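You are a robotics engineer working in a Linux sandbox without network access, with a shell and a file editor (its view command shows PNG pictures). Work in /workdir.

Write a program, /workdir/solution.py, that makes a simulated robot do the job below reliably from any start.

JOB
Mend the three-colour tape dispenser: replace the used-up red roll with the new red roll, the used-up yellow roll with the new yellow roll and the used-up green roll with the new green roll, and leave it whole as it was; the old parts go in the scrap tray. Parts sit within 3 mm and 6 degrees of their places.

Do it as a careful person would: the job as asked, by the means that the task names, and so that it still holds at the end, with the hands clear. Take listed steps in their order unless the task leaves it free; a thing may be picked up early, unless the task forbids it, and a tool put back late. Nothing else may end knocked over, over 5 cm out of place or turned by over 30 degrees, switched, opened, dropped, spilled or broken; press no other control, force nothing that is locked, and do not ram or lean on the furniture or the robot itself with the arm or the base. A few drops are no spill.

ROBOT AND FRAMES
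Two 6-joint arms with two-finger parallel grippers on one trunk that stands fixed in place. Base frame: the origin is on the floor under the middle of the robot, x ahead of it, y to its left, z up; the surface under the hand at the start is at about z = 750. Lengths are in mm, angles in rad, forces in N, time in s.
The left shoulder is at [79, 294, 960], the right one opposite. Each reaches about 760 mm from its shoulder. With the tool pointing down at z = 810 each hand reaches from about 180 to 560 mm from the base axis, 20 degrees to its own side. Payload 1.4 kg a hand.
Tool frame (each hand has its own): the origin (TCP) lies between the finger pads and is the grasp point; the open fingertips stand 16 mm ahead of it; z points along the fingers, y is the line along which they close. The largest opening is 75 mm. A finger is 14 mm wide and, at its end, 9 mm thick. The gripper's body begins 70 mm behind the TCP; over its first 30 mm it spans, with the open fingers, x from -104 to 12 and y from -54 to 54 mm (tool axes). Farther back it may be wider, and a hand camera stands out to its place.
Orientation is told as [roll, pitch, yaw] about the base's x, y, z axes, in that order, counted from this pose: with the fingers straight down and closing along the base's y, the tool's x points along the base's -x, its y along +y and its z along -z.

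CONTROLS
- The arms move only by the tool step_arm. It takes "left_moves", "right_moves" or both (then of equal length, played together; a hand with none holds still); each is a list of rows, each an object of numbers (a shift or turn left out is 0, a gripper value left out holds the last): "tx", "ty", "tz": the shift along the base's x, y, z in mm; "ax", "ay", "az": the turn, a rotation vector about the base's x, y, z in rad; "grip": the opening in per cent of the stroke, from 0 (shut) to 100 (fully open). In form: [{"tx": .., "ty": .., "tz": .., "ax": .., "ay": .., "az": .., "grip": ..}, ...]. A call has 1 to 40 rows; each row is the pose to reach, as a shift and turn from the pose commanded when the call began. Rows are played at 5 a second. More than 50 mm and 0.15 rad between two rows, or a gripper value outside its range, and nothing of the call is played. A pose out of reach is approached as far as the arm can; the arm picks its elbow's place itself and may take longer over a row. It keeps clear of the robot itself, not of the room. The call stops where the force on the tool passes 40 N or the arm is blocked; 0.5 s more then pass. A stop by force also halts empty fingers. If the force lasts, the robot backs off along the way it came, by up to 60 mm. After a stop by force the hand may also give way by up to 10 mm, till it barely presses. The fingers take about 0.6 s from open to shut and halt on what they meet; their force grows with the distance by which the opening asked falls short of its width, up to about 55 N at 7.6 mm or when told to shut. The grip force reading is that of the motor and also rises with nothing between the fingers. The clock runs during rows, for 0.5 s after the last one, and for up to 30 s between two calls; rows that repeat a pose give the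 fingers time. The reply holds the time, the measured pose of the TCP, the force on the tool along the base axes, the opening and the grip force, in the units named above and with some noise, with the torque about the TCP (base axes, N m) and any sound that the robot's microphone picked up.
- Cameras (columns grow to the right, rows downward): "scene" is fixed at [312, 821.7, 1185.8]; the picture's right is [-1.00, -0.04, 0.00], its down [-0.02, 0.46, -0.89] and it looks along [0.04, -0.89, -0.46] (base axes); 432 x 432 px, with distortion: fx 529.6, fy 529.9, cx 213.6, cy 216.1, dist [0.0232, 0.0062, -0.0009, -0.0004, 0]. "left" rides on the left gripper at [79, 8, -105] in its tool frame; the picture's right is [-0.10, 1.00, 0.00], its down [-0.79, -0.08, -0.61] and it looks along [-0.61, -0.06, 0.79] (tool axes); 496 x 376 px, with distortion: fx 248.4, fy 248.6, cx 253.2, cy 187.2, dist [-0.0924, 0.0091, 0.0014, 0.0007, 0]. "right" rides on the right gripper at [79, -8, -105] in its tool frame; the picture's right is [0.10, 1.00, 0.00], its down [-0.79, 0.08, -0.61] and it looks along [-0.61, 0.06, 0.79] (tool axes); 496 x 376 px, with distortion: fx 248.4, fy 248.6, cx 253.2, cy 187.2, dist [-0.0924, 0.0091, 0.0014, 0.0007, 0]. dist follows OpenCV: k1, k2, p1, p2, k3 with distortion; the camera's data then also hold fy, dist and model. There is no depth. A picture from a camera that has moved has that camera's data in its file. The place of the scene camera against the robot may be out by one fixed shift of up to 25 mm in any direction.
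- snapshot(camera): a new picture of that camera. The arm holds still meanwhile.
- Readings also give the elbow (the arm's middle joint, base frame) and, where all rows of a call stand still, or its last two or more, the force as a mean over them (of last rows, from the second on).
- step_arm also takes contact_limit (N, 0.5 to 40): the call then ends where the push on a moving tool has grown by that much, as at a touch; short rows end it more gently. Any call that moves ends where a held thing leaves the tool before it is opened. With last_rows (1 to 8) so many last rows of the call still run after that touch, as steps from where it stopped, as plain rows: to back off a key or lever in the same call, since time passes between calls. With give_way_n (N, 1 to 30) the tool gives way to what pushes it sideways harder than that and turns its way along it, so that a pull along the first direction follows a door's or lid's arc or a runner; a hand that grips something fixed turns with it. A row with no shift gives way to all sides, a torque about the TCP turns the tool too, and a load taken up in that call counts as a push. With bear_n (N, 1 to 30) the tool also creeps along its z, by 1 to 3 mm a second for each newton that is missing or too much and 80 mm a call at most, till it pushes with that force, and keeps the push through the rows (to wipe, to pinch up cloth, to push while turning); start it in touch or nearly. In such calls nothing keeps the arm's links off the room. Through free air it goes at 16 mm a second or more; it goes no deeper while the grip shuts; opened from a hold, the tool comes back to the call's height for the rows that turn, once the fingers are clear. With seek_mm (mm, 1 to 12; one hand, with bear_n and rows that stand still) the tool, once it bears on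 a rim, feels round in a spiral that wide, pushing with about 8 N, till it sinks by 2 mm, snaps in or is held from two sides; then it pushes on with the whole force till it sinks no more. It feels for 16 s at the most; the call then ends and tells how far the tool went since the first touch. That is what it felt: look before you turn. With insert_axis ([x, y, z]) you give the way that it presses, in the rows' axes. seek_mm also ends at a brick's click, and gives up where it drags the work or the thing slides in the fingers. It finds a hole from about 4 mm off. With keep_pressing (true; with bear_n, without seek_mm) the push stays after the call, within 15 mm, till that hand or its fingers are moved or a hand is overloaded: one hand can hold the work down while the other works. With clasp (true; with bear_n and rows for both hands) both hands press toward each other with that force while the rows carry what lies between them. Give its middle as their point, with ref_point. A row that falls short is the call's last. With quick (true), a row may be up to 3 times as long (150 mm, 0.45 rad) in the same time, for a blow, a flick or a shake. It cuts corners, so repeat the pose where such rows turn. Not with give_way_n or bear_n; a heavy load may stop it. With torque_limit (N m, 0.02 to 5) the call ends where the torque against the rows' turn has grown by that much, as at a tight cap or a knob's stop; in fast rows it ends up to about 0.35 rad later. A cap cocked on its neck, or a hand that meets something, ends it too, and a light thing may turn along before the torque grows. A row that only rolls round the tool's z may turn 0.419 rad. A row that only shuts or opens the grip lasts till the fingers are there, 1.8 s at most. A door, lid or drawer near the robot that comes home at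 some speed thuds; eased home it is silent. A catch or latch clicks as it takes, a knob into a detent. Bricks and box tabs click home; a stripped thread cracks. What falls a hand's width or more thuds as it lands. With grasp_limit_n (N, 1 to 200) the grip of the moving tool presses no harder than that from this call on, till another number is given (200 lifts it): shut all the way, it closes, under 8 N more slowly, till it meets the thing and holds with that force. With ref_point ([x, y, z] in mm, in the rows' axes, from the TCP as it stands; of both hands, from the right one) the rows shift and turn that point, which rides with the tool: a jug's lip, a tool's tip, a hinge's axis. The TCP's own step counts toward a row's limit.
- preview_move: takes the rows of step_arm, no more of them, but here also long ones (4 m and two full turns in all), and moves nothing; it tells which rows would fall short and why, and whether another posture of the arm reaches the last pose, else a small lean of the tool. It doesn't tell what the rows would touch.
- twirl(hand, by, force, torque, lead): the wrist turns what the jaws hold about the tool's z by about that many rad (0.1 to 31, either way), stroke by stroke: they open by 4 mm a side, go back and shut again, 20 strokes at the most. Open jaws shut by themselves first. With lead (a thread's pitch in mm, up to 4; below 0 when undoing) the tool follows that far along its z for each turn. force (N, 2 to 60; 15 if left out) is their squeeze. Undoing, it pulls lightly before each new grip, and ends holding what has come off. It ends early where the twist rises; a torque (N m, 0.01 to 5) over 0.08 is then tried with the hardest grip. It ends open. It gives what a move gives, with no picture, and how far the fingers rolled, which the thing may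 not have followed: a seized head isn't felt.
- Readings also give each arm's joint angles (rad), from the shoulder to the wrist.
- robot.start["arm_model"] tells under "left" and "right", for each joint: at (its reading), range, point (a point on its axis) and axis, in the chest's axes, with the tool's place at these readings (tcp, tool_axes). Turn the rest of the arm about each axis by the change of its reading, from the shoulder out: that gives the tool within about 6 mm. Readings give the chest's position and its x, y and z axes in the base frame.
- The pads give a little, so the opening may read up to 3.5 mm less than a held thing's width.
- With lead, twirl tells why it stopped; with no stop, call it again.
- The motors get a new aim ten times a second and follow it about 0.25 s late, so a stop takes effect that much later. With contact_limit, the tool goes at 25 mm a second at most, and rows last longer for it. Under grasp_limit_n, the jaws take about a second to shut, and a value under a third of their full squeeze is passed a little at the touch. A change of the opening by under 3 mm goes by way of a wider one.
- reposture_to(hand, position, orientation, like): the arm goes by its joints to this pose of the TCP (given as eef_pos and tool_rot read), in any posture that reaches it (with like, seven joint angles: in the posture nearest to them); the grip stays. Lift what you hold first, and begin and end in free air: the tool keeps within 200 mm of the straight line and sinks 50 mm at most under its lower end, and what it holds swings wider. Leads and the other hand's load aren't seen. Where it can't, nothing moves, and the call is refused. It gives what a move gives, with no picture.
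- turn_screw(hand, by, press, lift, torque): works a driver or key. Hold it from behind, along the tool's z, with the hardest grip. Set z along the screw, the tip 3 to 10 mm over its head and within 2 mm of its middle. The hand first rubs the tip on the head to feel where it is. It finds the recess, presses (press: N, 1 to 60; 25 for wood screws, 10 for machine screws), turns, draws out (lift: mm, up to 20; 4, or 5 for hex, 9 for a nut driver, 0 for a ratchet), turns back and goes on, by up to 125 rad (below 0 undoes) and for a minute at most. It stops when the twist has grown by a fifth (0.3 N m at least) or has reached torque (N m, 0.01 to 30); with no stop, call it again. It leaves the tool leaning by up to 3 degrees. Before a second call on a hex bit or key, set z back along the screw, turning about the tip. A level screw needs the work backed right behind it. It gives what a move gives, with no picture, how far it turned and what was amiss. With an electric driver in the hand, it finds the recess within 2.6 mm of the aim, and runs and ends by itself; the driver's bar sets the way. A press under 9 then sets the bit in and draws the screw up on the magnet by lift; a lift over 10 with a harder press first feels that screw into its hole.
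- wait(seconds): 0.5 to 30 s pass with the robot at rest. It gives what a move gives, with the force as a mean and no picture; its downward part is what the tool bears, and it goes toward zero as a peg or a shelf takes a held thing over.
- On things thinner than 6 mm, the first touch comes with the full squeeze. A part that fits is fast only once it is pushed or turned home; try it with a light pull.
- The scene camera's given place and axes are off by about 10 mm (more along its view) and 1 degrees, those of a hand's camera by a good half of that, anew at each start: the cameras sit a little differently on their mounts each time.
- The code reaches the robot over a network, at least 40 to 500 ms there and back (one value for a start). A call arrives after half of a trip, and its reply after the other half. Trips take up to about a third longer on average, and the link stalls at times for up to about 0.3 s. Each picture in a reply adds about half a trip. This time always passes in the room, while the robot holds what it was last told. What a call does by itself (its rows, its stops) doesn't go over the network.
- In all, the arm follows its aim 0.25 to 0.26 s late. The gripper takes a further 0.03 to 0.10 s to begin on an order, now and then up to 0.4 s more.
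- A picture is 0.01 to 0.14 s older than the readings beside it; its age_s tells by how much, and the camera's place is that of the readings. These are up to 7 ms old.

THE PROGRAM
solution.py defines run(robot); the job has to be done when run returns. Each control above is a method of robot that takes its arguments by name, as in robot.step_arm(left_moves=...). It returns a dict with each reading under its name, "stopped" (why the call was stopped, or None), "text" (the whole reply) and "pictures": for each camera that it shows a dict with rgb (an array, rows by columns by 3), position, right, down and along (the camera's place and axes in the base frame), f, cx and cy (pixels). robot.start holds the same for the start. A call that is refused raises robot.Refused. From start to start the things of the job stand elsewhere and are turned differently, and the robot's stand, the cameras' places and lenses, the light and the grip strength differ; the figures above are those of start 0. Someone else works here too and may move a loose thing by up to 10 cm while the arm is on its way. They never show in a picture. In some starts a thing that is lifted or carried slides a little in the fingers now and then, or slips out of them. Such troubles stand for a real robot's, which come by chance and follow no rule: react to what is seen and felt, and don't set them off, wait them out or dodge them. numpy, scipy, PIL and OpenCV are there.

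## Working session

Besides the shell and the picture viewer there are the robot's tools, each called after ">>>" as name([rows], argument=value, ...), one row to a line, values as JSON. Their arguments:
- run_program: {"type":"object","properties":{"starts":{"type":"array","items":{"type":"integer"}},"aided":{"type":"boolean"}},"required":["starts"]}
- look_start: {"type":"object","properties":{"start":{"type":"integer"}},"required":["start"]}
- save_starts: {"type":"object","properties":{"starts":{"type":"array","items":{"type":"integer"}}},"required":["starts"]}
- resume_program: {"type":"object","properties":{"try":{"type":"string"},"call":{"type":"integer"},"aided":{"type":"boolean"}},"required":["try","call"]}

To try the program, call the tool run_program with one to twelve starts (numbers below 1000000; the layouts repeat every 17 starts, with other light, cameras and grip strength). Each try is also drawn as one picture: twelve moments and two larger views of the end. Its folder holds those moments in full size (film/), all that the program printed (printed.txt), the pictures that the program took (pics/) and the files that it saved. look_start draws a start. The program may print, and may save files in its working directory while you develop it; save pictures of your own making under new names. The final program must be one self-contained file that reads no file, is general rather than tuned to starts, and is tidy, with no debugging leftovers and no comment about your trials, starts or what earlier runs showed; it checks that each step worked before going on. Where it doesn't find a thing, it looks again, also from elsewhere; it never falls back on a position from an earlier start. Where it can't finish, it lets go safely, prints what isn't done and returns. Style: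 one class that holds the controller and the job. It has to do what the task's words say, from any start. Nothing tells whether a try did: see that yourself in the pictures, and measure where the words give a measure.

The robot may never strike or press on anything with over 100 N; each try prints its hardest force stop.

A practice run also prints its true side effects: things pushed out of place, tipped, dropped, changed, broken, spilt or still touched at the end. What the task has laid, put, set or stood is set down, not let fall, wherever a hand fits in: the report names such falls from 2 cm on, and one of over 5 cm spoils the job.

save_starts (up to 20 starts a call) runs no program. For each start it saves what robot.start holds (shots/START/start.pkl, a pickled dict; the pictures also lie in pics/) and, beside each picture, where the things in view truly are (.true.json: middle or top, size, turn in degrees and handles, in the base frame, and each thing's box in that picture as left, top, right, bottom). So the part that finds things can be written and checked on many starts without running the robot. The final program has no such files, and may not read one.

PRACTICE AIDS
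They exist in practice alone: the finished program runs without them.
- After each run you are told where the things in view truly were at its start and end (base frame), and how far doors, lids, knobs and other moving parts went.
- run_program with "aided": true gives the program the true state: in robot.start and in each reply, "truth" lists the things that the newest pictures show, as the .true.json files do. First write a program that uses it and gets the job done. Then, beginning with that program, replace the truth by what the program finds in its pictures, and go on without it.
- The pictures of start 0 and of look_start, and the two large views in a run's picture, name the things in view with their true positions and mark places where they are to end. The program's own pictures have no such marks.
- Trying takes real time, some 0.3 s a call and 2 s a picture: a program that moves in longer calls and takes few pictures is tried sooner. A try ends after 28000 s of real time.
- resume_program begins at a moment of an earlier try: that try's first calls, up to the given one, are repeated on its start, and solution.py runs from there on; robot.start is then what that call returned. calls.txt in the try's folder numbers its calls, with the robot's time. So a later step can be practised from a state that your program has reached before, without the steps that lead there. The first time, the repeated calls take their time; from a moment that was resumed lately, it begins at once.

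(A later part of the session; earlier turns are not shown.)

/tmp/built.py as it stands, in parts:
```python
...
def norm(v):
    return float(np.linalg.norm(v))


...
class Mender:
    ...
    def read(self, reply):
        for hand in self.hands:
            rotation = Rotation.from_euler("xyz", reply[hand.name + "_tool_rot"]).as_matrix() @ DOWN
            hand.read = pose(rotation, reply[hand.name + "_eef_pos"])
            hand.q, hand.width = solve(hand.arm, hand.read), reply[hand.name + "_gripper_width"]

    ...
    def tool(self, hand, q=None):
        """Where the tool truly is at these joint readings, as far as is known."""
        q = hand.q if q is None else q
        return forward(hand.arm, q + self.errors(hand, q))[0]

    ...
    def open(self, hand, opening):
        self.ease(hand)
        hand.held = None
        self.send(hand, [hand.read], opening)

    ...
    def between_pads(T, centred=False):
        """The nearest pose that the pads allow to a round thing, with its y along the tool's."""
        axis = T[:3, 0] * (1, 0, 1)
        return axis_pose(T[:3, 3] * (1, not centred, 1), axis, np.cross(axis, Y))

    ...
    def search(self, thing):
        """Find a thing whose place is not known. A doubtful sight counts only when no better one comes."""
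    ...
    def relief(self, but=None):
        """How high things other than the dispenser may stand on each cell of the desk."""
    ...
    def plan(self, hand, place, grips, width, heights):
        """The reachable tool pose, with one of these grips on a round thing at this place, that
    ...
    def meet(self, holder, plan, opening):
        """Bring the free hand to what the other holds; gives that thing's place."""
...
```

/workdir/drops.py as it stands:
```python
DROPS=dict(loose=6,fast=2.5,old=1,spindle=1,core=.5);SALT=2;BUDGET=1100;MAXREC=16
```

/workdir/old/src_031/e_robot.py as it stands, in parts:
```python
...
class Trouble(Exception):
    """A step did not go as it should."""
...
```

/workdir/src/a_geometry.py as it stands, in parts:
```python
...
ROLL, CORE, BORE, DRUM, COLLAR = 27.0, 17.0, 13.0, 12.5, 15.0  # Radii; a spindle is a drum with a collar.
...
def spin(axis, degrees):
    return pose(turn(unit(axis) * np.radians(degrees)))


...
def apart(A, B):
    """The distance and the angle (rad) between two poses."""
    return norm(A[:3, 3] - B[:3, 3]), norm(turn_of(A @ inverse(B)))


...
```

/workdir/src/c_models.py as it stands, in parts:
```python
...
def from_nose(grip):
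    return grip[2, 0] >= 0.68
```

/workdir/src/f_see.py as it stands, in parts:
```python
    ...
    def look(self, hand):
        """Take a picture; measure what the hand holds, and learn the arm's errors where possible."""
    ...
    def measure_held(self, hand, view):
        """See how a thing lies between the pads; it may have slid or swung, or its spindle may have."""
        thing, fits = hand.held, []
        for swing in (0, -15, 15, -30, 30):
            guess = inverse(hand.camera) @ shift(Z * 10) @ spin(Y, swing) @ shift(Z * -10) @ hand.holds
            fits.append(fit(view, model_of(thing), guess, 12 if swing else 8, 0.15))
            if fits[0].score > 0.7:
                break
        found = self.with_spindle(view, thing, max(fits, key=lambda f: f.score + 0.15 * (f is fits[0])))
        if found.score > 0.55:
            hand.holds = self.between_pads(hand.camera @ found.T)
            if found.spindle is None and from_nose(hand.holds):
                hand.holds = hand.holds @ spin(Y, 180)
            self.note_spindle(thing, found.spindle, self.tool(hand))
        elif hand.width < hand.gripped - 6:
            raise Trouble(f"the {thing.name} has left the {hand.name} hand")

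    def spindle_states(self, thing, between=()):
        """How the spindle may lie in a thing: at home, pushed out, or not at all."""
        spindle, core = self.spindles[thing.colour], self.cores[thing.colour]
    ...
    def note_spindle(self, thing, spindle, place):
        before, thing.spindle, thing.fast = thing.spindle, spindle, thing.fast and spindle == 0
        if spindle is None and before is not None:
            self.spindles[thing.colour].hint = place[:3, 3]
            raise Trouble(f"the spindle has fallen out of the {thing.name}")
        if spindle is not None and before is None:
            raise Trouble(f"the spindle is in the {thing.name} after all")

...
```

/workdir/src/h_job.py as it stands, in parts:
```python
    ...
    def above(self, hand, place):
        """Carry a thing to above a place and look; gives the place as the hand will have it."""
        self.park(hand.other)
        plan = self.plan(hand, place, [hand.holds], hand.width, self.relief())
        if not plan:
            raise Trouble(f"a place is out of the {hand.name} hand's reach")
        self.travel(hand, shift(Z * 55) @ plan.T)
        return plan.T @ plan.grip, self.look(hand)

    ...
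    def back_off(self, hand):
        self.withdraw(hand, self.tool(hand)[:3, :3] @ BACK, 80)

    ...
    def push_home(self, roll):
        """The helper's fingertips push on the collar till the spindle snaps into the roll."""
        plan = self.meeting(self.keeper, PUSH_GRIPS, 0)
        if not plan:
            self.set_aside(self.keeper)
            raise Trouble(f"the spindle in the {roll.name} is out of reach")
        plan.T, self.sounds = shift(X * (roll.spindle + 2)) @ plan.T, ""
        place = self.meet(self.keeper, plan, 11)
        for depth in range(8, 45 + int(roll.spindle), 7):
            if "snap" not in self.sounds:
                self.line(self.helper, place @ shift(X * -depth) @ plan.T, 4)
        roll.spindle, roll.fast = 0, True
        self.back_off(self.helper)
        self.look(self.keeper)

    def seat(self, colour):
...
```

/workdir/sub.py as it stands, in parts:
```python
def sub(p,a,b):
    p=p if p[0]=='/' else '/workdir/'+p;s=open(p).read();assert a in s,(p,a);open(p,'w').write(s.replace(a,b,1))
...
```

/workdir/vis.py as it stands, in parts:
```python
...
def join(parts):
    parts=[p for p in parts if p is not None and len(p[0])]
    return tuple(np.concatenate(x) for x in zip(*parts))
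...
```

```bash
cd /workdir; grep "  truth" runs/035_start181/log.txt | sed -n 2,3p | cut -c1-400; ./G 35:192 196 216 150 | grep -v "  settle" | head -30; ls runs/035_start181 runs/035_start181/film | head -40
```

```text
[116 t282]   truth [('ribbed spindle', [145.0, -130.0, 60.0], 96), ('red roll', [499.0, -112.0, 759.0], 0), ('yellow roll', [625.0, -92.0, 759.0], 0), ('green roll', [409.0, -80.0, 759.0], 0), ('used-up red roll', [440.0, 306.0, 771.0], 90)]
[203 t629]   truth [('ribbed spindle', [145.0, -130.0, 60.0], 96), ('red roll', [499.0, -112.0, 759.0], 0), ('yellow roll', [625.0, -92.0, 759.0], 0), ('green roll', [409.0, -80.0, 759.0], 0), ('used-up red roll', [440.0, 306.0, 771.0], 90)]
[197] approach right to 0 err [-0.3 0.3 -0.5] q3 2.03
[198] shut right for 30.0 w 29.4 True other moved [-0.4 0.7 -1. ]
[199] shut right for 30.0 w 28.8 True other moved [-0.4 0.7 -1. ]
[201] !! step_arm None ['heard: pop']
[202] held used-up yellow roll 0.67/82 [-1. -0. 8.9] ax[-90 -2 44] was [-1.1 0. 9. ] ax[-92 0 40] w 33.3 sp None
[202] == scrap yellow
[206] held used-up yellow roll 0.72/59 [-0.1 0.3 8.5] ax[-70 1 71] was [-1. -0. 8.9] ax[-90 0 44] w 33.3 sp None
[206] measure v206 0.94/65 [368.2 359.9 750. ] ax[-97 23 -1] off [-1.3 2. 0.1] 0.5deg
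[206] measure v206 0.84/129 [422.7 351.9 769.2] ax[ 97 -25 -4] off [ 1.4 0.9 -0.7] 1.4deg
[206] == put_down left
[207] !! step_arm stopped in row 14 (left hand): the force on the tool passed its limit at 46 N (the readings are from after the stop); the commanded 
[207] RECOVER the left arm stopped: stopped in row 14 (left hand): the force on the tool passed its limit at 46 N (the readings are from after the sto
[210] == scrap yellow
[212] held used-up yellow roll 0.51/48 [ 2.2 -0.1 4.5] ax[ 70 -1 -71] was [-0.1 0.3 8.5] ax[ 70 0 -71] w 32.3 sp None
[212] measure v212 1.00/65 [376.5 364. 749.9] ax[-97 23 -1] off [ 8.3 4.1 -0.1] 0.5deg
[212] measure v212 0.81/131 [426.4 354.9 771.3] ax[ 98 -22 -1] off [-4.6 -1.1 2.2] 2.9deg
[212] == put_down left
[216] approach left to 1 err [ 0.2 0.5 -0.9] q3 2.41
runs/035_start181:
calls.pkl
calls.txt
dbg
film
film.png
log.txt
pics
printed.txt
solution.py

runs/035_start181/film:
00_0s.png
01_52s.png
02_124s.png
03_179s.png
04_255s.png
05_364s.png
06_587s.png
07_824s.png
08_1025s.png
09_1203s.png
10_1489s.png
11_1661s.png
```

```bash
cd /workdir; cat > t_swing.py <<'EOF'
import re,glob,numpy as np,collections
pat=re.compile(r'\[(\d+) t\d+\]\s+held (.*?) ([\d.]+)/(\d+) \[(.*?)\] ax\[(.*?)\] was \[(.*?)\] ax\[(.*?)\]')
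st=collections.defaultdict(list)
for f in sorted(glob.glob('runs/03[1-5]_*/log.txt')):
    step='';first=True
    for l in open(f):
        if '== ' in l: step=l.split('== ')[1].split()[0];first=True
        m=pat.search(l)
        if m:
            v=[np.array(m.group(k).split(),float) for k in(5,6,7,8)]
            a=np.degrees(np.arccos(min(1,abs(v[1]@v[3])/np.linalg.norm(v[1])/np.linalg.norm(v[3]))));d=np.linalg.norm(v[0]-v[2])
            if float(m.group(3))>.55: st[step].append((a,d,f[5:17],m.group(1),m.group(2),m.group(3)))
for s,v in st.items():
    a=np.array([x[0] for x in v]);d=np.array([x[1] for x in v])
    print(s,len(v),'angle pct',np.percentile(a,[50,90,97,99]).round(1),'dist',np.percentile(d,[50,90,97,99]).round(1))
for s in('scrap','seat','set_aside','thread'):
    print(s,[(round(x[0]),round(x[1],1),x[2],x[3],x[5]) for x in st[s] if x[0]>7 or x[1]>4.5])
EOF
python3 t_swing.py; cat src/c_models.py | sed -n 1,60p
```

```text
pick 353 angle pct [1.4 2.9 3.5 4.6] dist [1.7 3.1 3.8 4.6]
set_aside 102 angle pct [0.6 1.3 1.7 5.3] dist [0.4 1.5 2.2 2.7]
meet 570 angle pct [1.1 2.6 3.8 4.3] dist [0.6 2.3 3.2 4.1]
scrap 107 angle pct [ 0.9  2.3  3.8 13.3] dist [0.6 2.9 3.3 3.7]
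thread 210 angle pct [1.2 3.8 4.4 5.1] dist [1.1 3.  4.1 7.2]
seat 196 angle pct [0.8 1.8 2.3 3.1] dist [0.3 1.2 2.  2.3]
find_tray 8 angle pct [0.6 0.9 1.1 1.2] dist [0.3 5.1 7.2 7.8]
hand_over 1 angle pct [1.9 1.9 1.9 1.9] dist [0.3 0.3 0.3 0.3]
scrap [(14, np.float64(5.1), '031_start136', '314', '0.85'), (19, np.float64(1.0), '035_start192', '206', '0.72')]
seat [(3, np.float64(5.7), '031_start135', '438', '0.83')]
set_aside [(21, np.float64(2.7), '031_start129', '226', '0.97')]
thread [(0, np.float64(5.0), '031_start134', '377', '0.95'), (2, np.float64(9.2), '031_start135', '85', '1.00'), (1, np.float64(6.2), '031_start135', '360', '0.92'), (3, np.float64(5.1), '035_start184', '155', '0.87'), (1, np.float64(7.8), '035_start184', '429', '0.89'), (1, np.float64(7.3), '035_start188', '379', '0.68')]

# ------------------------------------------------------------------------ shapes of the things

def lines(items, step, trim=1.0):
    """Edges along straight lines, each given as start, end, inner side and change of colour."""
    rows = []
    for start, end, inward, change in items:
        start, span = np.array(start, float), np.subtract(end, start)
        count = max(1, round((norm(span) - 2 * trim) / step) + 1)
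        for t in np.linspace(trim, norm(span) - trim, count + 2)[1:-1]:
            rows.append([start + unit(span) * t, unit(span), inward, change])
    return tuple(np.array(rows, float).reshape(-1, 4, 3).transpose(1, 0, 2))


def arc(eye, radius, place, inward, change, facing=(-1.0, 1.0)):
    """Edges on a circle round x where the mantle faces the eye so much; inward is (x, radial)."""
    t = np.linspace(0, 2 * np.pi, int(3.2 * radius), endpoint=False)
    out = np.c_[np.zeros(len(t)), np.cos(t), np.sin(t)]
    toward = (unit(eye - out * radius - X * place) * out).sum(1)
    out = out[(toward > facing[0]) & (toward < facing[1])]
    return (out * radius + X * place, np.cross(X, out), out * inward[1] + X * inward[0],
            np.tile(change, (len(out), 1)))


def flanks(eye, radius, start, end, change):
    """The two straight edges in a cylinder's outline."""
    distance, items = np.hypot(eye[1], eye[2]), []
    for side in (-1, 1) if distance > radius + 1 else ():
        t = np.arctan2(eye[2], eye[1]) + side * np.arccos(radius / distance)
        out = np.array([0, np.cos(t), np.sin(t)])
        items.append((out * radius + X * start, out * radius + X * end, -out, change))
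    return lines(items, 2.0, 0.0)


def rims(eye, radius, start, end, change):
    """The round edges in a cylinder's outline."""
    return [arc(eye, radius, place, (0, -1), change, (-1, -0.05)) if side * (eye[0] - place) > 0
            else arc(eye, radius, place, (-side, 0), change, (0.1, 1))
            for side, place in ((-1, start), (1, end))]


def joined(parts):
    return tuple(np.concatenate(arrays) for arrays in zip(*parts))


def parts_of(radius, spindle):
    """A new roll, a used-up core or a bare spindle as cylinders: radius, start, end and material.
    `spindle` tells how far a spindle stands out of its home in a ring; it is None without one."""
    parts = {ROLL: [(ROLL, -HALF, HALF, "tape"), (CORE, -HALF - 0.1, HALF + 0.1, "card")],
             CORE: [(CORE, -HALF, HALF, "card"), (CORE + 0.1, -3.2, 3.2, "tape")], DRUM: []}[radius]
    if spindle is None:
        return parts + [(BORE, -HALF - 0.2, HALF + 0.2, "air")]
    return parts + [(r, start + spindle, end + spindle, "black")
                    for r, start, end in ((DRUM, -NOSE, HALF), (COLLAR, HALF, SPINDLE), (2.5, -PIN, PIN))]


def round_model(colour, radius, spindle):
    """The edges of what `parts_of` describes."""
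    hue, parts = HUE[colour], parts_of(radius, spindle)
    solids = [cylinder(r, start, end, -0.7) for r, start, end, _ in parts[:1] + parts[1 + (radius > DRUM):]]
```

```bash
cd /workdir; cp -r src old/src_033; cat sub.py; python3 - <<'EOF'
from sub import sub
sub('src/f_see.py','''        if found.score > 0.55:
            hand.holds = self.between_pads(hand.camera @ found.T)
            if found.spindle is None and from_nose(hand.holds):
                hand.holds = hand.holds @ spin(Y, 180)
            self.note_spindle(thing, found.spindle, self.tool(hand))
''','''        if found.score > 0.55:
            before, hand.holds = hand.holds, self.between_pads(hand.camera @ found.T)
            slid, swung = apart(before, hand.holds)
            if found.spindle is None and from_nose(hand.holds):
                hand.holds = hand.holds @ spin(Y, 180)
            self.note_spindle(thing, found.spindle, self.tool(hand))
            if swung > 0.14 or slid > 5.5 and thing.radius > DRUM:
                hand.meetings = 0
                raise Trouble(f"the {thing.name} has moved in the {hand.name} hand")
''')
sub('src/h_job.py','''        plan = self.plan(hand, place, [hand.holds], hand.width, self.relief())
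''','''        plan = self.plan(hand, place, [hand.holds], 2 * hand.held.radius, self.relief())
''')
sub('src/h_job.py','''        roll.spindle, roll.fast = 0, True
        self.back_off(self.helper)
        self.look(self.keeper)
''','''        roll.spindle, roll.fast = 0, "snap" in self.sounds
        self.back_off(self.helper)
        self.look(self.keeper)
        roll.fast = roll.spindle == 0
''')
EOF
grep -n "def apart" -A4 src/a_geometry.py; grep -n "def axis_pose" -A8 src/a_geometry.py; grep -n "def from_nose" -B8 -A10 src/c_models.py src/d_find.py src/a_geometry.py | cut -c1-150; grep -c "heard: snap" runs/03[45]_*/log.txt; grep -c "== push_home" runs/03[45]_*/log.txt | awk -F: '{printf "%s ",$2}'
```

```text
def sub(p,a,b):
    p=p if p[0]=='/' else '/workdir/'+p;s=open(p).read();assert a in s,(p,a);open(p,'w').write(s.replace(a,b,1))
def between(p,a,b,new):
    p=p if p[0]=='/' else '/workdir/'+p;s=open(p).read();i=s.index(a);j=s.index(b,i) if b else len(s);open(p,'w').write(s[:i]+new+s[j:])
96:def apart(A, B):
97-    """The distance and the angle (rad) between two poses."""
98-    return norm(A[:3, 3] - B[:3, 3]), norm(turn_of(A @ inverse(B)))
99-
100-
79:def axis_pose(at, axis, up):
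80-    """The pose at a point with its x along the axis and its z as near to `up` as can be."""
81-    x = unit(axis)
82-    z = unit(up - x * (x @ up))
83-    return pose(np.c_[x, np.cross(z, x), z], at)
84-
85-
86-def blend(A, B, share):
87-    rotation = turn(turn_of(B @ inverse(A)) * share) @ A[:3, :3]
src/c_models.py-219-    """The width of a thing where the pads meet it."""
src/c_models.py-220-    return 2 * (COLLAR if apply(inverse(grip), 10 * Z)[0] > HALF else thing.radius)
src/c_models.py-221-
src/c_models.py-222-
src/c_models.py-223-def from_side(grip):
src/c_models.py-224-    return abs(grip[2, 0]) < 0.68
src/c_models.py-225-
src/c_models.py-226-
src/c_models.py:227:def from_nose(grip):
src/c_models.py-228-    return grip[2, 0] >= 0.68
runs/034_start150/log.txt:3
runs/034_start151/log.txt:3
runs/034_start152/log.txt:3
runs/034_start153/log.txt:3
runs/034_start154/log.txt:3
runs/034_start159/log.txt:3
runs/034_start160/log.txt:3
runs/034_start163/log.txt:3
runs/034_start164/log.txt:3
runs/034_start167/log.txt:3
runs/034_start168/log.txt:3
runs/034_start180/log.txt:3
runs/035_start181/log.txt:2
runs/035_start182/log.txt:3
runs/035_start183/log.txt:3
runs/035_start184/log.txt:3
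runs/035_start185/log.txt:3
runs/035_start186/log.txt:1
runs/035_start187/log.txt:2
runs/035_start188/log.txt:3
runs/035_start189/log.txt:3
runs/035_start190/log.txt:2
runs/035_start191/log.txt:3
runs/035_start192/log.txt:3
3 3 3 3 3 3 3 3 3 3 3 3 2 3 3 2 3 1 2 3 3 2 4 3 
```

```bash
cd /workdir; mv drops.py drops.off; cat solution.py; python3 -c "import dev; print('ok')"
```

```text
import sys; sys.path.insert(0,'/workdir')
from dev import run
ok
```

>>> run_program(starts=[129,135,136,192,186,191], aided=true)

```text
start 129: the program ran to its end; ended at 1311 s after 612 calls; force stops 0; side effects: none; picture: runs/036_start129/film.png
truly, at the start (base frame, mm): three-colour tape dispenser middle [360.0, -169.0, 778.0], turned -98.0 degrees; ribbed spindle middle [390.0, -119.0, 795.0], turned -103.0 degrees; ribbed spindle middle [382.0, -173.0, 795.0], turned -103.0 degrees; ribbed spindle middle [375.0, -226.0, 795.0], turned -103.0 degrees; red roll middle [222.0, -45.0, 759.0], turned -178.0 degrees; yellow roll middle [189.0, -434.0, 759.0], turned 168.0 degrees; green roll middle [439.0, -454.0, 759.0], turned 72.0 degrees; used-up red roll middle [390.0, -119.0, 795.0], turned 82.0 degrees; used-up yellow roll middle [382.0, -173.0, 795.0], turned 82.0 degrees; used-up green roll middle [375.0, -226.0, 795.0], turned 82.0 degrees; scrap top [245.0, 114.0, 754.0], turned -112.0 degrees; scrap tray middle [245.0, 114.0, 762.0], turned -112.0 degrees; supply tray middle [295.0, -340.0, 756.0], turned -90.0 degrees; tape spindle middle [522.0, -113.0, 787.0], turned 90.0 degrees; empty tape core middle [522.0, -116.0, 787.0], turned 100.0 degrees; tape dispenser middle [512.0, -113.0, 776.0], turned -90.0 degrees
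truly, at the end (base frame, mm): three-colour tape dispenser middle [360.0, -169.0, 778.0], turned -98.0 degrees; ribbed spindle middle [390.0, -120.0, 795.0], turned -8.0 degrees; ribbed spindle middle [383.0, -173.0, 795.0], turned -9.0 degrees; ribbed spindle middle [308.0, -12.0, 769.0], turned 13.0 degrees; red roll middle [390.0, -120.0, 795.0], turned 172.0 degrees; yellow roll middle [383.0, -173.0, 795.0], turned -9.0 degrees; green roll middle [444.0, -13.0, 759.0], turned 97.0 degrees; used-up red roll middle [285.0, 134.0, 771.0], turned 156.0 degrees; used-up yellow roll middle [254.0, 89.0, 771.0], turned -24.0 degrees; used-up green roll middle [209.0, 133.0, 771.0], turned 13.0 degrees; scrap top [245.0, 121.0, 754.0], turned -114.0 degrees; scrap tray middle [245.0, 121.0, 762.0], turned -114.0 degrees; tape dispenser middle [512.0, -113.0, 776.0], turned -90.0 degrees; tape spindle middle [522.0, -113.0, 787.0], turned 90.0 degrees; empty tape core middle [522.0, -116.0, 787.0], turned 100.0 degrees; clear tape roll middle [501.0, -272.0, 756.0], turned -90.0 degrees
truly, parts that move: front right aerial turns from 0 (shut) to -75 (open) degrees: -16.2 at the start, -16.2 to -16.2 on the way, -16.2 at the end; tape end slides from 0 (shut) to 90 (open) mm: 0 at the start, 0 to 0 on the way, 0 at the end; right aerial turns from 0 (shut) to -75 (open) degrees: -5.1 at the start, -5.1 to -5.1 on the way, -5.1 at the end; pairing button slides from 0 (shut) to 2 (open) mm: -0 at the start, -0 to -0 on the way, -0 at the end; router power button slides from 0 (shut) to 2 (open) mm: -0 at the start, -0 to -0 on the way, -0 at the end
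the new yellow roll has moved in the right hand
the new green roll has left the right hand
the right arm stopped: stopped in row 9 (right hand): the held thing left the tool; the commanded pose is now the measured one
the spindle has fallen out of the new green roll
the spindle of the green roll is out of the right hand's reach
the spindle of the green roll is out of the right hand's reach
the spindle of the green roll is not where it was
the spindle of the green roll is not where it was
the spindle of the green roll is not where it was
the spindle of the green roll has moved in the right hand
the spindle of the green roll is out of the right hand's reach
the spindle of the green roll has moved in the right hand
the spindle of the green roll is out of the right hand's reach

start 135: the program ran to its end; ended at 761 s after 440 calls; force stops 0; side effects: none; picture: runs/036_start135/film.png
truly, at the start (base frame, mm): three-colour tape dispenser middle [325.0, 48.0, 778.0], turned -105.0 degrees; ribbed spindle middle [361.0, 94.0, 795.0], turned -109.0 degrees; ribbed spindle middle [348.0, 42.0, 795.0], turned -109.0 degrees; ribbed spindle middle [334.0, -11.0, 795.0], turned -109.0 degrees; red roll middle [485.0, -93.0, 759.0], turned -120.0 degrees; yellow roll middle [363.0, -362.0, 759.0], turned -138.0 degrees; green roll middle [315.0, -126.0, 759.0], turned -80.0 degrees; used-up red roll middle [361.0, 94.0, 795.0], turned 76.0 degrees; used-up yellow roll middle [348.0, 42.0, 795.0], turned 76.0 degrees; used-up green roll middle [334.0, -11.0, 795.0], turned 76.0 degrees; scrap top [300.0, 262.0, 754.0], turned -86.0 degrees; scrap tray middle [300.0, 262.0, 762.0], turned -86.0 degrees; supply tray middle [345.0, -240.0, 756.0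], turned -90.0 degrees; clear tape roll middle [551.0, -172.0, 756.0], turned -90.0 degrees; empty tape core middle [572.0, -17.0, 787.0], turned 100.0 degrees; tape spindle middle [572.0, -13.0, 787.0], turned 90.0 degrees
truly, at the end (base frame, mm): three-colour tape dispenser middle [325.0, 48.0, 778.0], turned -105.0 degrees; ribbed spindle middle [361.0, 95.0, 795.0], turned 165.0 degrees; ribbed spindle middle [347.0, 42.0, 795.0], turned -15.0 degrees; ribbed spindle middle [334.0, -10.0, 795.0], turned 165.0 degrees; red roll middle [361.0, 95.0, 795.0], turned 165.0 degrees; yellow roll middle [347.0, 42.0, 795.0], turned -15.0 degrees; green roll middle [334.0, -10.0, 795.0], turned 165.0 degrees; used-up red roll middle [352.0, 271.0, 771.0], turned -86.0 degrees; used-up yellow roll middle [271.0, 234.0, 771.0], turned 4.0 degrees; used-up green roll middle [277.0, 285.0, 771.0], turned -176.0 degrees; scrap top [300.0, 262.0, 754.0], turned -86.0 degrees; scrap tray middle [300.0, 262.0, 762.0], turned -86.0 degrees; supply tray middle [345.0, -240.0, 756.0], turned -90.0 degrees; front right aerial middle [620.0, 353.0, 820.0], turned to -16.2 degrees (shut 0.0, open -75.0); stapler arm middle [281.0, -751.0, 791.0], turned to -0.0 degrees (shut 0.0, open 9.0); tape end middle [527.0, -171.0, 756.0], slid to 0.0 (shut 0.0, open 90.0)
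truly, parts that move: front right aerial turns from 0 (shut) to -75 (open) degrees: -16.2 at the start, -16.2 to -16.2 on the way, -16.2 at the end; stapler arm turns from 0 (shut) to 9 (open) degrees: -0 at the start, -0 to -0 on the way, -0 at the end; tape end slides from 0 (shut) to 90 (open) mm: 0 at the start, 0 to 0 on the way, 0 at the end; right aerial turns from 0 (shut) to -75 (open) degrees: -5.1 at the start, -5.1 to -5.1 on the way, -5.1 at the end; router power button slides from 0 (shut) to 2 (open) mm: -0 at the start, -0 to -0 on the way, -0 at the end
The dispenser is mended.

start 136: the program ran to its end; ended at 750 s after 393 calls; force stops 0; side effects: none; picture: runs/036_start136/film.png
truly, at the start (base frame, mm): three-colour tape dispenser middle [370.0, 90.0, 778.0], turned -143.0 degrees; ribbed spindle middle [427.0, 104.0, 795.0], turned -147.0 degrees; ribbed spindle middle [384.0, 72.0, 795.0], turned -147.0 degrees; ribbed spindle middle [341.0, 39.0, 795.0], turned -147.0 degrees; red roll middle [572.0, -43.0, 759.0], turned -55.0 degrees; yellow roll middle [265.0, -298.0, 759.0], turned 68.0 degrees; green roll middle [370.0, -93.0, 759.0], turned 177.0 degrees; used-up red roll middle [427.0, 104.0, 795.0], turned 38.0 degrees; used-up yellow roll middle [384.0, 72.0, 795.0], turned 38.0 degrees; used-up green roll middle [341.0, 39.0, 795.0], turned 38.0 degrees; scrap top [471.0, 338.0, 754.0], turned -86.0 degrees; scrap tray middle [471.0, 338.0, 762.0], turned -86.0 degrees; stapler arm middle [331.0, -701.0, 791.0], turned to -0.0 degrees (shut 0.0, open 9.0); supply tray middle [471.0, -228.0, 756.0], turned -95.0 degrees; stapler middle [330.0, -700.0, 766.0], turned -20.0 degrees; highlighter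 middle [490.0, -700.0, 759.0], turned -10.0 degrees
truly, at the end (base frame, mm): three-colour tape dispenser middle [370.0, 90.0, 778.0], turned -143.0 degrees; ribbed spindle middle [426.0, 104.0, 795.0], turned 127.0 degrees; ribbed spindle middle [384.0, 72.0, 795.0], turned 127.0 degrees; ribbed spindle middle [340.0, 39.0, 795.0], turned 127.0 degrees; red roll middle [426.0, 104.0, 795.0], turned 126.0 degrees; yellow roll middle [384.0, 72.0, 795.0], turned 127.0 degrees; green roll middle [340.0, 39.0, 795.0], turned -53.0 degrees; used-up red roll middle [521.0, 346.0, 771.0], turned -86.0 degrees; used-up yellow roll middle [422.0, 330.0, 771.0], turned 94.0 degrees; used-up green roll middle [474.0, 342.0, 771.0], turned -86.0 degrees; scrap top [471.0, 338.0, 754.0], turned -86.0 degrees; scrap tray middle [471.0, 338.0, 762.0], turned -86.0 degrees; supply tray middle [471.0, -228.0, 756.0], turned -95.0 degrees; stapler arm middle [331.0, -701.0, 791.0], turned to -0.0 degrees (shut 0.0, open 9.0); stapler middle [330.0, -700.0, 766.0], turned -20.0 degrees; front right aerial middle [670.0, 403.0, 820.0], turned to -16.2 degrees (shut 0.0, open -75.0)
truly, parts that move: stapler arm turns from 0 (shut) to 9 (open) degrees: -0 at the start, -0 to -0 on the way, -0 at the end; tape end slides from 0 (shut) to 90 (open) mm: 0 at the start, 0 to 0 on the way, 0 at the end; front right aerial turns from 0 (shut) to -75 (open) degrees: -16.2 at the start, -16.2 to -16.2 on the way, -16.2 at the end; right aerial turns from 0 (shut) to -75 (open) degrees: -5.1 at the start, -5.1 to -5.1 on the way, -5.1 at the end
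The dispenser is mended.

start 192: the program ran to its end; ended at 708 s after 393 calls; force stops 0; side effects: none; picture: runs/036_start192/film.png
truly, at the start (base frame, mm): three-colour tape dispenser middle [371.0, 147.0, 778.0], turned -145.0 degrees; ribbed spindle middle [429.0, 159.0, 795.0], turned -150.0 degrees; ribbed spindle middle [384.0, 128.0, 795.0], turned -150.0 degrees; ribbed spindle middle [340.0, 98.0, 795.0], turned -150.0 degrees; red roll middle [308.0, -262.0, 759.0], turned 74.0 degrees; yellow roll middle [492.0, -243.0, 759.0], turned -88.0 degrees; green roll middle [360.0, -116.0, 763.0], turned -103.0 degrees; used-up red roll middle [429.0, 159.0, 795.0], turned 35.0 degrees; used-up yellow roll middle [384.0, 128.0, 795.0], turned 35.0 degrees; used-up green roll middle [340.0, 98.0, 795.0], turned 35.0 degrees; scrap top [356.0, 364.0, 754.0], turned -102.0 degrees; supply tray middle [407.0, -135.0, 756.0], turned -88.0 degrees; scrap tray middle [356.0, 364.0, 762.0], turned -102.0 degrees; clear tape roll middle [601.0, -72.0, 756.0], turned -90.0 degrees; empty tape core middle [622.0, 83.0, 787.0], turned 100.0 degrees; tape spindle middle [622.0, 87.0, 787.0], turned 90.0 degrees
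truly, at the end (base frame, mm): three-colour tape dispenser middle [371.0, 147.0, 778.0], turned -145.0 degrees; ribbed spindle middle [429.0, 159.0, 795.0], turned -56.0 degrees; ribbed spindle middle [385.0, 128.0, 795.0], turned 124.0 degrees; ribbed spindle middle [341.0, 98.0, 795.0], turned -55.0 degrees; red roll middle [429.0, 159.0, 795.0], turned 124.0 degrees; yellow roll middle [385.0, 128.0, 795.0], turned 124.0 degrees; green roll middle [341.0, 98.0, 795.0], turned -55.0 degrees; used-up red roll middle [408.0, 357.0, 771.0], turned -102.0 degrees; used-up yellow roll middle [334.0, 400.0, 771.0], turned -57.0 degrees; used-up green roll middle [353.0, 344.0, 771.0], turned -57.0 degrees; scrap top [356.0, 364.0, 754.0], turned -102.0 degrees; scrap tray middle [356.0, 364.0, 762.0], turned -102.0 degrees; stapler arm middle [331.0, -651.0, 791.0], turned to -0.0 degrees (shut 0.0, open 9.0); stapler middle [330.0, -650.0, 766.0], turned -20.0 degrees; supply tray middle [407.0, -135.0, 756.0], turned -88.0 degrees; highlighter middle [490.0, -650.0, 759.0], turned -10.0 degrees
truly, parts that move: front right aerial turns from 0 (shut) to -75 (open) degrees: -16.2 at the start, -16.2 to -16.2 on the way, -16.2 at the end; stapler arm turns from 0 (shut) to 9 (open) degrees: -0 at the start, -0 to -0 on the way, -0 at the end; tape end slides from 0 (shut) to 90 (open) mm: 0 at the start, 0 to 0 on the way, 0 at the end
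the spindle of the red roll has moved in the right hand
the spindle of the red roll has moved in the right hand
The dispenser is mended.

start 186: the program ran to its end; ended at 801 s after 471 calls; force stops 0; side effects: none; picture: runs/036_start186/film.png
truly, at the start (base frame, mm): three-colour tape dispenser middle [325.0, 48.0, 778.0], turned -105.0 degrees; ribbed spindle middle [361.0, 94.0, 795.0], turned -109.0 degrees; ribbed spindle middle [348.0, 42.0, 795.0], turned -109.0 degrees; ribbed spindle middle [334.0, -11.0, 795.0], turned -109.0 degrees; red roll middle [485.0, -93.0, 759.0], turned -120.0 degrees; yellow roll middle [363.0, -362.0, 759.0], turned -138.0 degrees; green roll middle [315.0, -126.0, 759.0], turned -80.0 degrees; used-up red roll middle [361.0, 94.0, 795.0], turned 76.0 degrees; used-up yellow roll middle [348.0, 42.0, 795.0], turned 76.0 degrees; used-up green roll middle [334.0, -11.0, 795.0], turned 76.0 degrees; scrap top [300.0, 262.0, 754.0], turned -86.0 degrees; scrap tray middle [300.0, 262.0, 762.0], turned -86.0 degrees; supply tray middle [345.0, -240.0, 756.0], turned -90.0 degrees; tape spindle middle [572.0, -13.0, 787.0], turned 90.0 degrees; empty tape core middle [572.0, -17.0, 787.0], turned 100.0 degrees; tape dispenser middle [562.0, -13.0, 776.0], turned -90.0 degrees
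truly, at the end (base frame, mm): three-colour tape dispenser middle [325.0, 47.0, 778.0], turned -105.0 degrees; ribbed spindle middle [362.0, 95.0, 795.0], turned 165.0 degrees; ribbed spindle middle [348.0, 42.0, 795.0], turned 165.0 degrees; ribbed spindle middle [333.0, -10.0, 795.0], turned 165.0 degrees; red roll middle [362.0, 95.0, 795.0], turned -15.0 degrees; yellow roll middle [348.0, 42.0, 795.0], turned 165.0 degrees; green roll middle [333.0, -10.0, 795.0], turned -15.0 degrees; used-up red roll middle [353.0, 271.0, 771.0], turned -86.0 degrees; used-up yellow roll middle [281.0, 237.0, 771.0], turned -176.0 degrees; used-up green roll middle [276.0, 285.0, 771.0], turned -176.0 degrees; scrap tray middle [300.0, 262.0, 762.0], turned -86.0 degrees; supply tray middle [345.0, -240.0, 756.0], turned -90.0 degrees; front right aerial middle [620.0, 353.0, 820.0], turned to -16.2 degrees (shut 0.0, open -75.0); network plug middle [626.0, 429.0, 779.0], turned -99.0 degrees; stapler arm middle [281.0, -751.0, 791.0], turned to -0.0 degrees (shut 0.0, open 9.0); tape end middle [527.0, -171.0, 756.0], slid to 0.0 (shut 0.0, open 90.0)
truly, parts that move: front right aerial turns from 0 (shut) to -75 (open) degrees: -16.2 at the start, -16.2 to -16.2 on the way, -16.2 at the end; stapler arm turns from 0 (shut) to 9 (open) degrees: -0 at the start, -0 to -0 on the way, -0 at the end; tape end slides from 0 (shut) to 90 (open) mm: 0 at the start, 0 to 0 on the way, 0 at the end; router power button slides from 0 (shut) to 2 (open) mm: -0 at the start, -0 to -0 on the way, -0 at the end
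the left hand closed to 54.7 mm at the new red roll
the left hand closed to 54.7 mm at the new red roll
The dispenser is mended.

start 191: the program ran to its end; ended at 1076 s after 498 calls; force stops 0; side effects: none; picture: runs/036_start191/film.png
truly, at the start (base frame, mm): three-colour tape dispenser middle [434.0, 32.0, 778.0], turned -83.0 degrees; ribbed spindle middle [450.0, 88.0, 795.0], turned -87.0 degrees; ribbed spindle middle [457.0, 35.0, 795.0], turned -87.0 degrees; ribbed spindle middle [464.0, -19.0, 795.0], turned -87.0 degrees; red roll middle [499.0, -121.0, 759.0], turned -4.0 degrees; yellow roll middle [331.0, -157.0, 759.0], turned -103.0 degrees; green roll middle [377.0, -328.0, 759.0], turned -12.0 degrees; used-up red roll middle [450.0, 88.0, 795.0], turned 98.0 degrees; used-up yellow roll middle [457.0, 35.0, 795.0], turned 98.0 degrees; used-up green roll middle [464.0, -19.0, 795.0], turned 98.0 degrees; scrap top [367.0, 261.0, 754.0], turned -108.0 degrees; supply tray middle [395.0, -240.0, 756.0], turned -90.0 degrees; scrap tray middle [367.0, 261.0, 762.0], turned -108.0 degrees; clear tape roll middle [601.0, -172.0, 756.0], turned -90.0 degrees; tape spindle middle [622.0, -13.0, 787.0], turned 90.0 degrees; empty tape core middle [622.0, -17.0, 787.0], turned 100.0 degrees
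truly, at the end (base frame, mm): three-colour tape dispenser middle [434.0, 32.0, 778.0], turned -82.0 degrees; ribbed spindle middle [449.0, 89.0, 795.0], turned -172.0 degrees; ribbed spindle middle [456.0, 35.0, 795.0], turned 8.0 degrees; ribbed spindle middle [464.0, -18.0, 795.0], turned 8.0 degrees; red roll middle [449.0, 89.0, 795.0], turned -172.0 degrees; yellow roll middle [456.0, 35.0, 795.0], turned 8.0 degrees; green roll middle [464.0, -18.0, 795.0], turned -171.0 degrees; used-up red roll middle [416.0, 243.0, 771.0], turned 72.0 degrees; used-up yellow roll middle [355.0, 262.0, 771.0], turned 72.0 degrees; used-up green roll middle [327.0, 302.0, 771.0], turned 71.0 degrees; scrap top [367.0, 261.0, 754.0], turned -108.0 degrees; scrap tray middle [367.0, 261.0, 762.0], turned -108.0 degrees; supply tray middle [395.0, -240.0, 756.0], turned -90.0 degrees; stapler arm middle [331.0, -751.0, 791.0], turned to -0.0 degrees (shut 0.0, open 9.0); front right aerial middle [670.0, 353.0, 820.0], turned to -16.2 degrees (shut 0.0, open -75.0); stapler middle [330.0, -750.0, 766.0], turned -20.0 degrees
truly, parts that move: stapler arm turns from 0 (shut) to 9 (open) degrees: -0 at the start, -0 to -0 on the way, -0 at the end; front right aerial turns from 0 (shut) to -75 (open) degrees: -16.2 at the start, -16.2 to -16.2 on the way, -16.2 at the end; tape end slides from 0 (shut) to 90 (open) mm: 0 at the start, 0 to 0 on the way, 0 at the end; right aerial turns from 0 (shut) to -75 (open) degrees: -5.1 at the start, -5.1 to -5.1 on the way, -5.1 at the end
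the right arm stopped: stopped in row 8 (right hand): the held thing left the tool; the commanded pose is now the measured one
the spindle has fallen out of the new red roll
the spindle of the red roll has moved in the left hand
the used-up green roll has moved in the left hand
the place in the scrap tray is taken
The dispenser is mended.
```

```bash
cd /workdir; ./G 36:129 345 620 135 | grep -v "  settle\|  approach\|  state\|put_down\|keeper" | head -100
```

```text
[345] approach left to 29 err [ 0. -0.6 0.3] q3 1.56
[346] held spindle of the green roll 0.88/49 [ 3.5 -0.1 33.6] ax[-28 0 -96] was [ 3.8 -0.1 33.2] ax[-30 0 -95] w 28.8 sp 0
[346] measure v346 0.81/120 [401.5 13.4 757.5] ax[ 0 0 100] off [-0.2 0.1 0.9] 0.3deg
[353] approach left to 1 err [ 0.2 -0.1 0.4] q3 1.57
[355] == seat green
[355] == pick left new green roll
[357] measure v357 0.76/122 [400.9 14.5 758.7] ax[ 1 0 100] off [-0.6 1.2 1.2] 0.4deg
[361] approach left to 0 err [ 0.5 -0.8 -0. ] q3 1.54
[362] shut left for 54.0 w 52.7 True other moved 
[364] held new green roll 0.67/94 [-3.2 -0.1 8.9] ax[-20 0 -98] was [-1.2 0. 10.1] ax[-26 0 -97] w 52.7 sp 0
[364] == hand_over left
[364] meeting ('[400. 30. 905.] ax[38 66 64]', 'room 2.7 body 9.6 grip', '[-1.4 -0. 9.6] ax[-92 0 39]', 'q', array([ 0.4, 0.7, 1.4, 1. 
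[364] == meet left
[366] held new green roll 0.66/93 [-3.5 -0.1 9.5] ax[-20 0 -98] was [-3.2 -0.1 8.9] ax[-20 0 -98] w 52.7 sp 0
[368] measure v368 0.93/139 [401.7 25.1 912.1] ax[41 65 65] off [-1.2 -0.7 0.8] 2.3deg
[370] approach right to 26 err [-0.6 -1. -1.2] q3 2.25
[371] measure v371 0.89/143 [401.4 25.3 913. ] ax[41 64 65] off [-0.3 0.2 0.9] 0.4deg
[375] approach right to 0 err [-0.2 -0.9 -1. ] q3 2.23
[376] shut right for 54.0 w 54.2 True other moved [ 0.2 -0. 0. ]
[377] !! step_arm None ['heard: thud']
[379] state v379 new green roll 0->0 0.13/18 paint 0.11 (was 0.13 0.11)
[379] RECOVER the new green roll has left the right hand
[383] == seat green
[383] == search new green roll
[386] spot v386 new green roll FOUND [378.8 14. 771.9] ax[-35 -94 -1] sp 15.0 0.92/181 paint 0.94
[386] == pick right new green roll
[389] measure v389 0.93/157 [377.8 15.4 776.1] ax[-33 -95 1] off [-0.9 1.3 4.2] 2.1deg
[393] approach right to 0 err [-1.6 -0.4 -1.4] q3 1.58
[394] settle right 1 calls err [-0.2 0.3 0.4] 0.3deg True
[395] shut right for 54.0 w 51.7 True other moved 
[397] held new green roll 0.70/92 [-3.6 0.1 9.9] ax[ 95 0 -32] was [-1.9 -0. 10.1] ax[ 95 0 -32] w 51.7 sp 15.0
[397] == push_home new green roll
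[397] meeting ('[400. 30. 905.] ax[-35 35 87]', 'room 6.9 body 22.8 grip', '[ 5.4 0. 33.7] ax[-29 0 -96]', 'q', array([0.5, 0.8, 1.3, 1
[397] == meet right
[398] !! step_arm stopped in row 9 (right hand): the held thing left the tool; the commanded pose is now the measured one ['heard: thud
[398] RECOVER the right arm stopped: stopped in row 9 (right hand): the held thing left the tool; the commanded pose is now the measure
[402] == seat green
[402] == search new green roll
[405] spot v405 new green roll FOUND [352. -20.7 771.5] ax[13 36 92] sp None 0.85/162 paint 0.98
[405] RECOVER the spindle has fallen out of the new green roll
[409] == thread green
[409] == pick right new green roll
[412] measure v412 0.82/162 [351. -18.7 772.4] ax[18 34 92] off [-1. 2. 0.9] 3.3deg
[416] approach right to 0 err [ 1. -0. 1.7] q3 1.13
[418] settle right 2 calls err [-0.2 -0.2 -1. ] 0.3deg True
[419] shut right for 54.0 w 52.8 True other moved 
[421] held new green roll 0.86/145 [0.2 0.2 9.2] ax[-25 -1 -97] was [-0.7 -0. 10.1] ax[-25 0 -97] w 52.8 sp None
[421] == set_aside right
[423] held new green roll 0.84/141 [0.1 0.2 9.3] ax[-26 -1 -97] was [0.2 0.2 9.2] ax[-25 0 -97] w 52.8 sp None
[427] approach right to 1 err [1. 0.8 0.8] q3 1.45
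[429] == search spindle of the green roll
[431] spot v431 new green roll FOUND [394.2 16.8 758.7] ax[ 0 -2 100] sp None 0.96/189 paint 0.97
[431] spot v431 spindle of the green roll FOUND [337.1 -44.1 773.8] ax[ 1 -11 -99] sp 0 0.76/55 paint 0.96
[431] == pick right spindle of the green roll
[433] measure v433 0.85/63 [338.6 -41.5 771.8] ax[ 1 2 -100] off [0.1 1.1 3.3] 1.0deg
[435] measure v435 0.82/58 [339.2 -39.6 771.5] ax[ -2 3 -100] off [ 0.3 -0.6 3. ] 1.8deg
[439] approach right to 0 err [-0.1 0.4 0.9] q3 1.66
[440] shut right for 25.0 w 23.4 True other moved 
[442] held spindle of the green roll 0.95/36 [-0.1 0.5 10.9] ax[ 3 0 100] was [-0.1 -0. 17.3] ax[ 0 0 100] w 23.3 sp 0
[442] == hand_over right
[442] meeting None
[442] == set_aside right
[442] == hand_over right
[442] meeting None
[444] held spindle of the green roll 0.95/35 [0.9 0.6 9.2] ax[ 2 -2 100] was [-0.1 0.5 10.9] ax[ 3 0 100] w 23.3 sp 0
[448] approach right to 1 err [0.4 0.3 1.6] q3 1.06
[450] == pick right spindle of the green roll
[452] measure v452 0.55/38 [489.5 10.8 778.9] ax[ 15 37 -92] off [ 1.5 10.8 5.4] 8.7deg
[452] state v452 spindle of the green roll 0->0 0.55/38 paint 0.79 (was 0.55 0.79)
[452] spot v452 spindle of the green roll FOUND [492. 10.2 771.5] ax[ 1 1 -100] sp 0 0.72/43 paint 0.92
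[452] RECOVER the spindle of the green roll is out of the right hand's reach
[456] == thread green
[456] == pick right spindle of the green roll
[458] measure v458 0.79/59 [488.9 8.1 768.9] ax[ -1 0 -100] off [-3.5 -2.4 0.4] 0.5deg
[462] approach right to 0 err [-0.6 -1. -1. ] q3 1.26
[464] settle right 2 calls err [-0.2 -0.1 -0.3] 0.1deg True
[465] shut right for 25.0 w 23.4 True other moved 
[467] held spindle of the green roll 0.94/33 [-3.6 -0.1 9.6] ax[42 1 91] was [ 0.2 0. 16.5] ax[40 0 91] w 23.3 sp 0
[467] == hand_over right
[467] meeting None
[467] == set_aside right
[467] == hand_over right
[467] meeting None
[469] held spindle of the green roll 1.00/34 [-3.1 -0.1 8.6] ax[40 1 92] was [-3.6 -0.1 9.6] ax[42 0 91] w 23.3 sp 0
[473] approach right to 1 err [-0.4 -1.3 -0.7] q3 1.14
[475] == pick right spindle of the green roll
[477] measure v477 0.73/46 [483.1 19.9 783.7] ax[-10 35 -93] off [-4.9 19.9 10.2] 6.1deg
[477] state v477 spindle of the green roll 0->0 0.73/46 paint 0.75 (was 0.73 0.75)
[477] spot v477 spindle of the green roll FOUND [ 534.9 -100.1 774.4] ax[ 74 -33 -59] sp 0 0.54/40 paint 0.93
[477] RECOVER the spindle of the green roll is out of the right hand's reach
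[481] == thread green
[481] == pick right spindle of the green roll
[484] measure v484 0.46/26 [ 542.1 -104.2 771.5] ax[ 32 -5 -95] off [ 7. -3.7 -2. ] 7.0deg
[484] state v484 spindle of the green roll 0->0 0.46/26 paint 0.54 (was 0.46 0.54)
[484] spot v484 spindle of the green roll none [442. -12.6 776.5] ax[-26 18 95] sp 0 0.84/21 paint 0.86
[484] RECOVER the spindle of the green roll is not where it was
[488] == thread green
[488] == search spindle of the green roll
[490] spot v490 new green roll FOUND [445.6 -17.7 758.6] ax[ 0 -1 100] sp None 1.00/198 paint 0.95
[490] spot v490 spindle of the green roll none [ 477.4 -109.9 761.1] ax[74 -3 67] sp 0 0.53/39 paint 0.89
```

```bash
cd /workdir; grep -B3 "has moved" runs/036_start192/log.txt runs/036_start191/log.txt | grep "held\|RECOVER" | sed -E 's/ +/ /g' | cut -c14-190
```

```text
t192/log.txt-[64 t140] held spindle of the red roll 0.88/44 [-0.5 0.1 27.9] ax[ -10 0 -100] was [ 0.1 -0. 26.5] ax[-15 0 -99] w 28.6 sp 0
t192/log.txt:[67 t143] RECOVER the spindle of the red roll has moved in the right hand
t192/log.txt:[73 t155] RECOVER the spindle of the red roll has moved in the right hand
t191/log.txt:[148 t368] RECOVER the spindle of the red roll has moved in the left hand
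t191/log.txt:[387 t842] RECOVER the used-up green roll has moved in the left hand
```

```bash
cd /workdir; cat > t_how.py <<'EOF'
import re,glob,numpy as np,collections
rows=[];pk=collections.defaultdict(list)
for f in sorted(glob.glob('runs/0[23][0-9]_*/log.txt')):
    if int(f[5:8])<27: continue
    step='';meet=None;L=open(f).read().split('\n')
    for i,l in enumerate(L):
        if '== ' in l: step=l.split('== ')[1].split()[0]
        m=re.search(r"meeting \('\[(.*?)\] ax\[(.*?)\]', 'room ([\d.]+) body ([-\d.]+) grip', '\[(.*?)\] ax\[(.*?)\]",l)
        if m: meet=m
        m=re.search(r'\[(\d+) .*shut (\w+) for ([\d.]+) w ([\d.]+) (\w+)',l)
        if m:
            pk[step,float(m.group(3))].append(float(m.group(4)))
            if step=='meet' and m.group(3)=='54.0': rows.append((float(m.group(4)),float(meet.group(3)),' '.join(meet.group(6).split()),f[5:17],m.group(1),m.group(2),'thud' in ''.join(L[i:i+3])))
for k,v in pk.items(): print(k,len(v),np.percentile(v,[0,2,10,50,90,98,100]).round(1))
rows.sort(reverse=True)
for r in rows[:22]: print(r)
g=collections.defaultdict(list)
for r in rows: g[r[2][:3]].append(r)
for k,v in g.items(): print(k,len(v),'bad',sum(r[0]>53.6 for r in v),'room',np.percentile([r[1] for r in v],[10,50,90]).round(1))
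EOF
python3 t_how.py; grep -n "^DRUM\|^ROLL\|^CORE\|^COLLAR\|^HALF\|^PIN\|^NOSE\|^STROKE" src/*.py | cut -c1-200
```

```text
('pick', 54.0) 521 [51.2 51.4 51.6 52.6 53.2 53.5 62.8]
('pick', 34.0) 262 [32.1 32.4 33.  33.3 33.6 33.7 35.7]
('meet', 30.0) 524 [ 0.  28.3 28.4 28.7 29.1 32.4 33.6]
('pick', 25.0) 54 [ 0.   0.   0.1 23.5 28.5 28.9 34.4]
('meet', 54.0) 258 [43.1 51.6 51.8 52.8 53.6 55.5 59.9]
('meet', 25.0) 5 [23.3 23.3 23.3 23.5 23.8 23.8 23.8]
('meet', 34.0) 4 [28.1 28.4 29.6 36.  38.9 38.9 38.9]
(59.9, 3.7, '96 0 -28', '027_start32/', '174', 'left', False)
(56.4, 1.8, '95 0 -33', '035_start188', '528', 'left', False)
(55.9, 1.6, '92 0 -39', '031_start134', '479', 'left', False)
(55.9, 1.2, '95 0 -33', '035_start188', '509', 'left', False)
(55.8, 2.2, '92 0 -39', '031_start134', '462', 'left', False)
(55.5, 3.3, '92 0 -39', '031_start134', '410', 'left', False)
(55.2, 3.0, '95 0 -33', '034_start151', '247', 'left', False)
(54.7, 3.8, '95 0 -33', '035_start181', '425', 'left', False)
(54.7, 3.1, '95 0 -33', '036_start186', '137', 'left', False)
(54.7, 3.0, '95 0 -33', '036_start186', '120', 'left', False)
(54.7, 2.9, '92 0 -39', '031_start134', '427', 'left', False)
(54.5, 3.4, '95 0 -33', '035_start182', '254', 'left', False)
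(54.4, 1.7, '96 0 -28', '035_start186', '225', 'left', False)
(54.2, 3.5, '95 0 -33', '035_start181', '442', 'left', False)
(54.2, 2.7, '-92 0 39', '036_start129', '376', 'right', True)
(54.1, 3.9, '96 0 -28', '031_start128', '125', 'left', False)
(54.1, 3.7, '96 0 -28', '036_start186', '175', 'left', False)
(54.1, 3.1, '95 0 -33', '034_start151', '401', 'left', False)
(54.1, 2.9, '96 0 -28', '036_start186', '287', 'left', False)
(53.8, 5.1, '96 0 -28', '029_start103', '389', 'left', False)
(53.8, 2.6, '96 0 -28', '035_start183', '599', 'left', False)
(53.7, 5.2, '96 0 -28', '031_start137', '389', 'left', False)
96  131 bad 8 room [4.5 5.1 5.9]
95  37 bad 10 room [3.1 4.1 5.1]
92  15 bad 5 room [2.4 4.4 5.5]
-92 9 bad 1 room [2.7 3.4 4.2]
-87 52 bad 0 room [4.6 5.1 5.7]
-26 5 bad 0 room [2.4 6.6 7.3]
-82 6 bad 0 room [5.2 5.8 6. ]
-16 1 bad 0 room [2.9 2.9 2.9]
-41 2 bad 0 room [2.4 2.8 3.2]
src/a_geometry.py:28:ROLL, CORE, BORE, DRUM, COLLAR = 27.0, 17.0, 13.0, 12.5, 15.0  # Radii; a spindle is a drum with a collar.
src/a_geometry.py:29:HALF, NOSE, SPINDLE, PIN = 9.5, 15.5, 18.5, 24.5  # From the middle to a roll's face, the nose, collar and pins' ends.
src/a_geometry.py:31:STROKE = 75.0
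src/e_robot.py:14:CORE_GRIPS = [in_hand(tilt, along, 9) for tilt, along in
src/e_robot.py:16:ROLL_GRIPS = [in_hand(tilt, along, 9 if tilt > 0 else 10.5) for tilt, along in
src/e_robot.py:18:DRUM_GRIPS = [in_hand(tilt, -6, 10) for tilt in (113, -67, 124, -77, 103, -56, 131, -49)]
src/e_robot.py:20:COLLAR_GRIPS = [in_hand(tilt, HALF, 16.7 + 0.135 * abs(tilt)) for tilt in (24, 17, 31, 9, 38, 0, -9)]
src/e_robot.py:26:ROLLED = np.array([spin(X, degrees) for degrees in range(0, 360, 5)])
```

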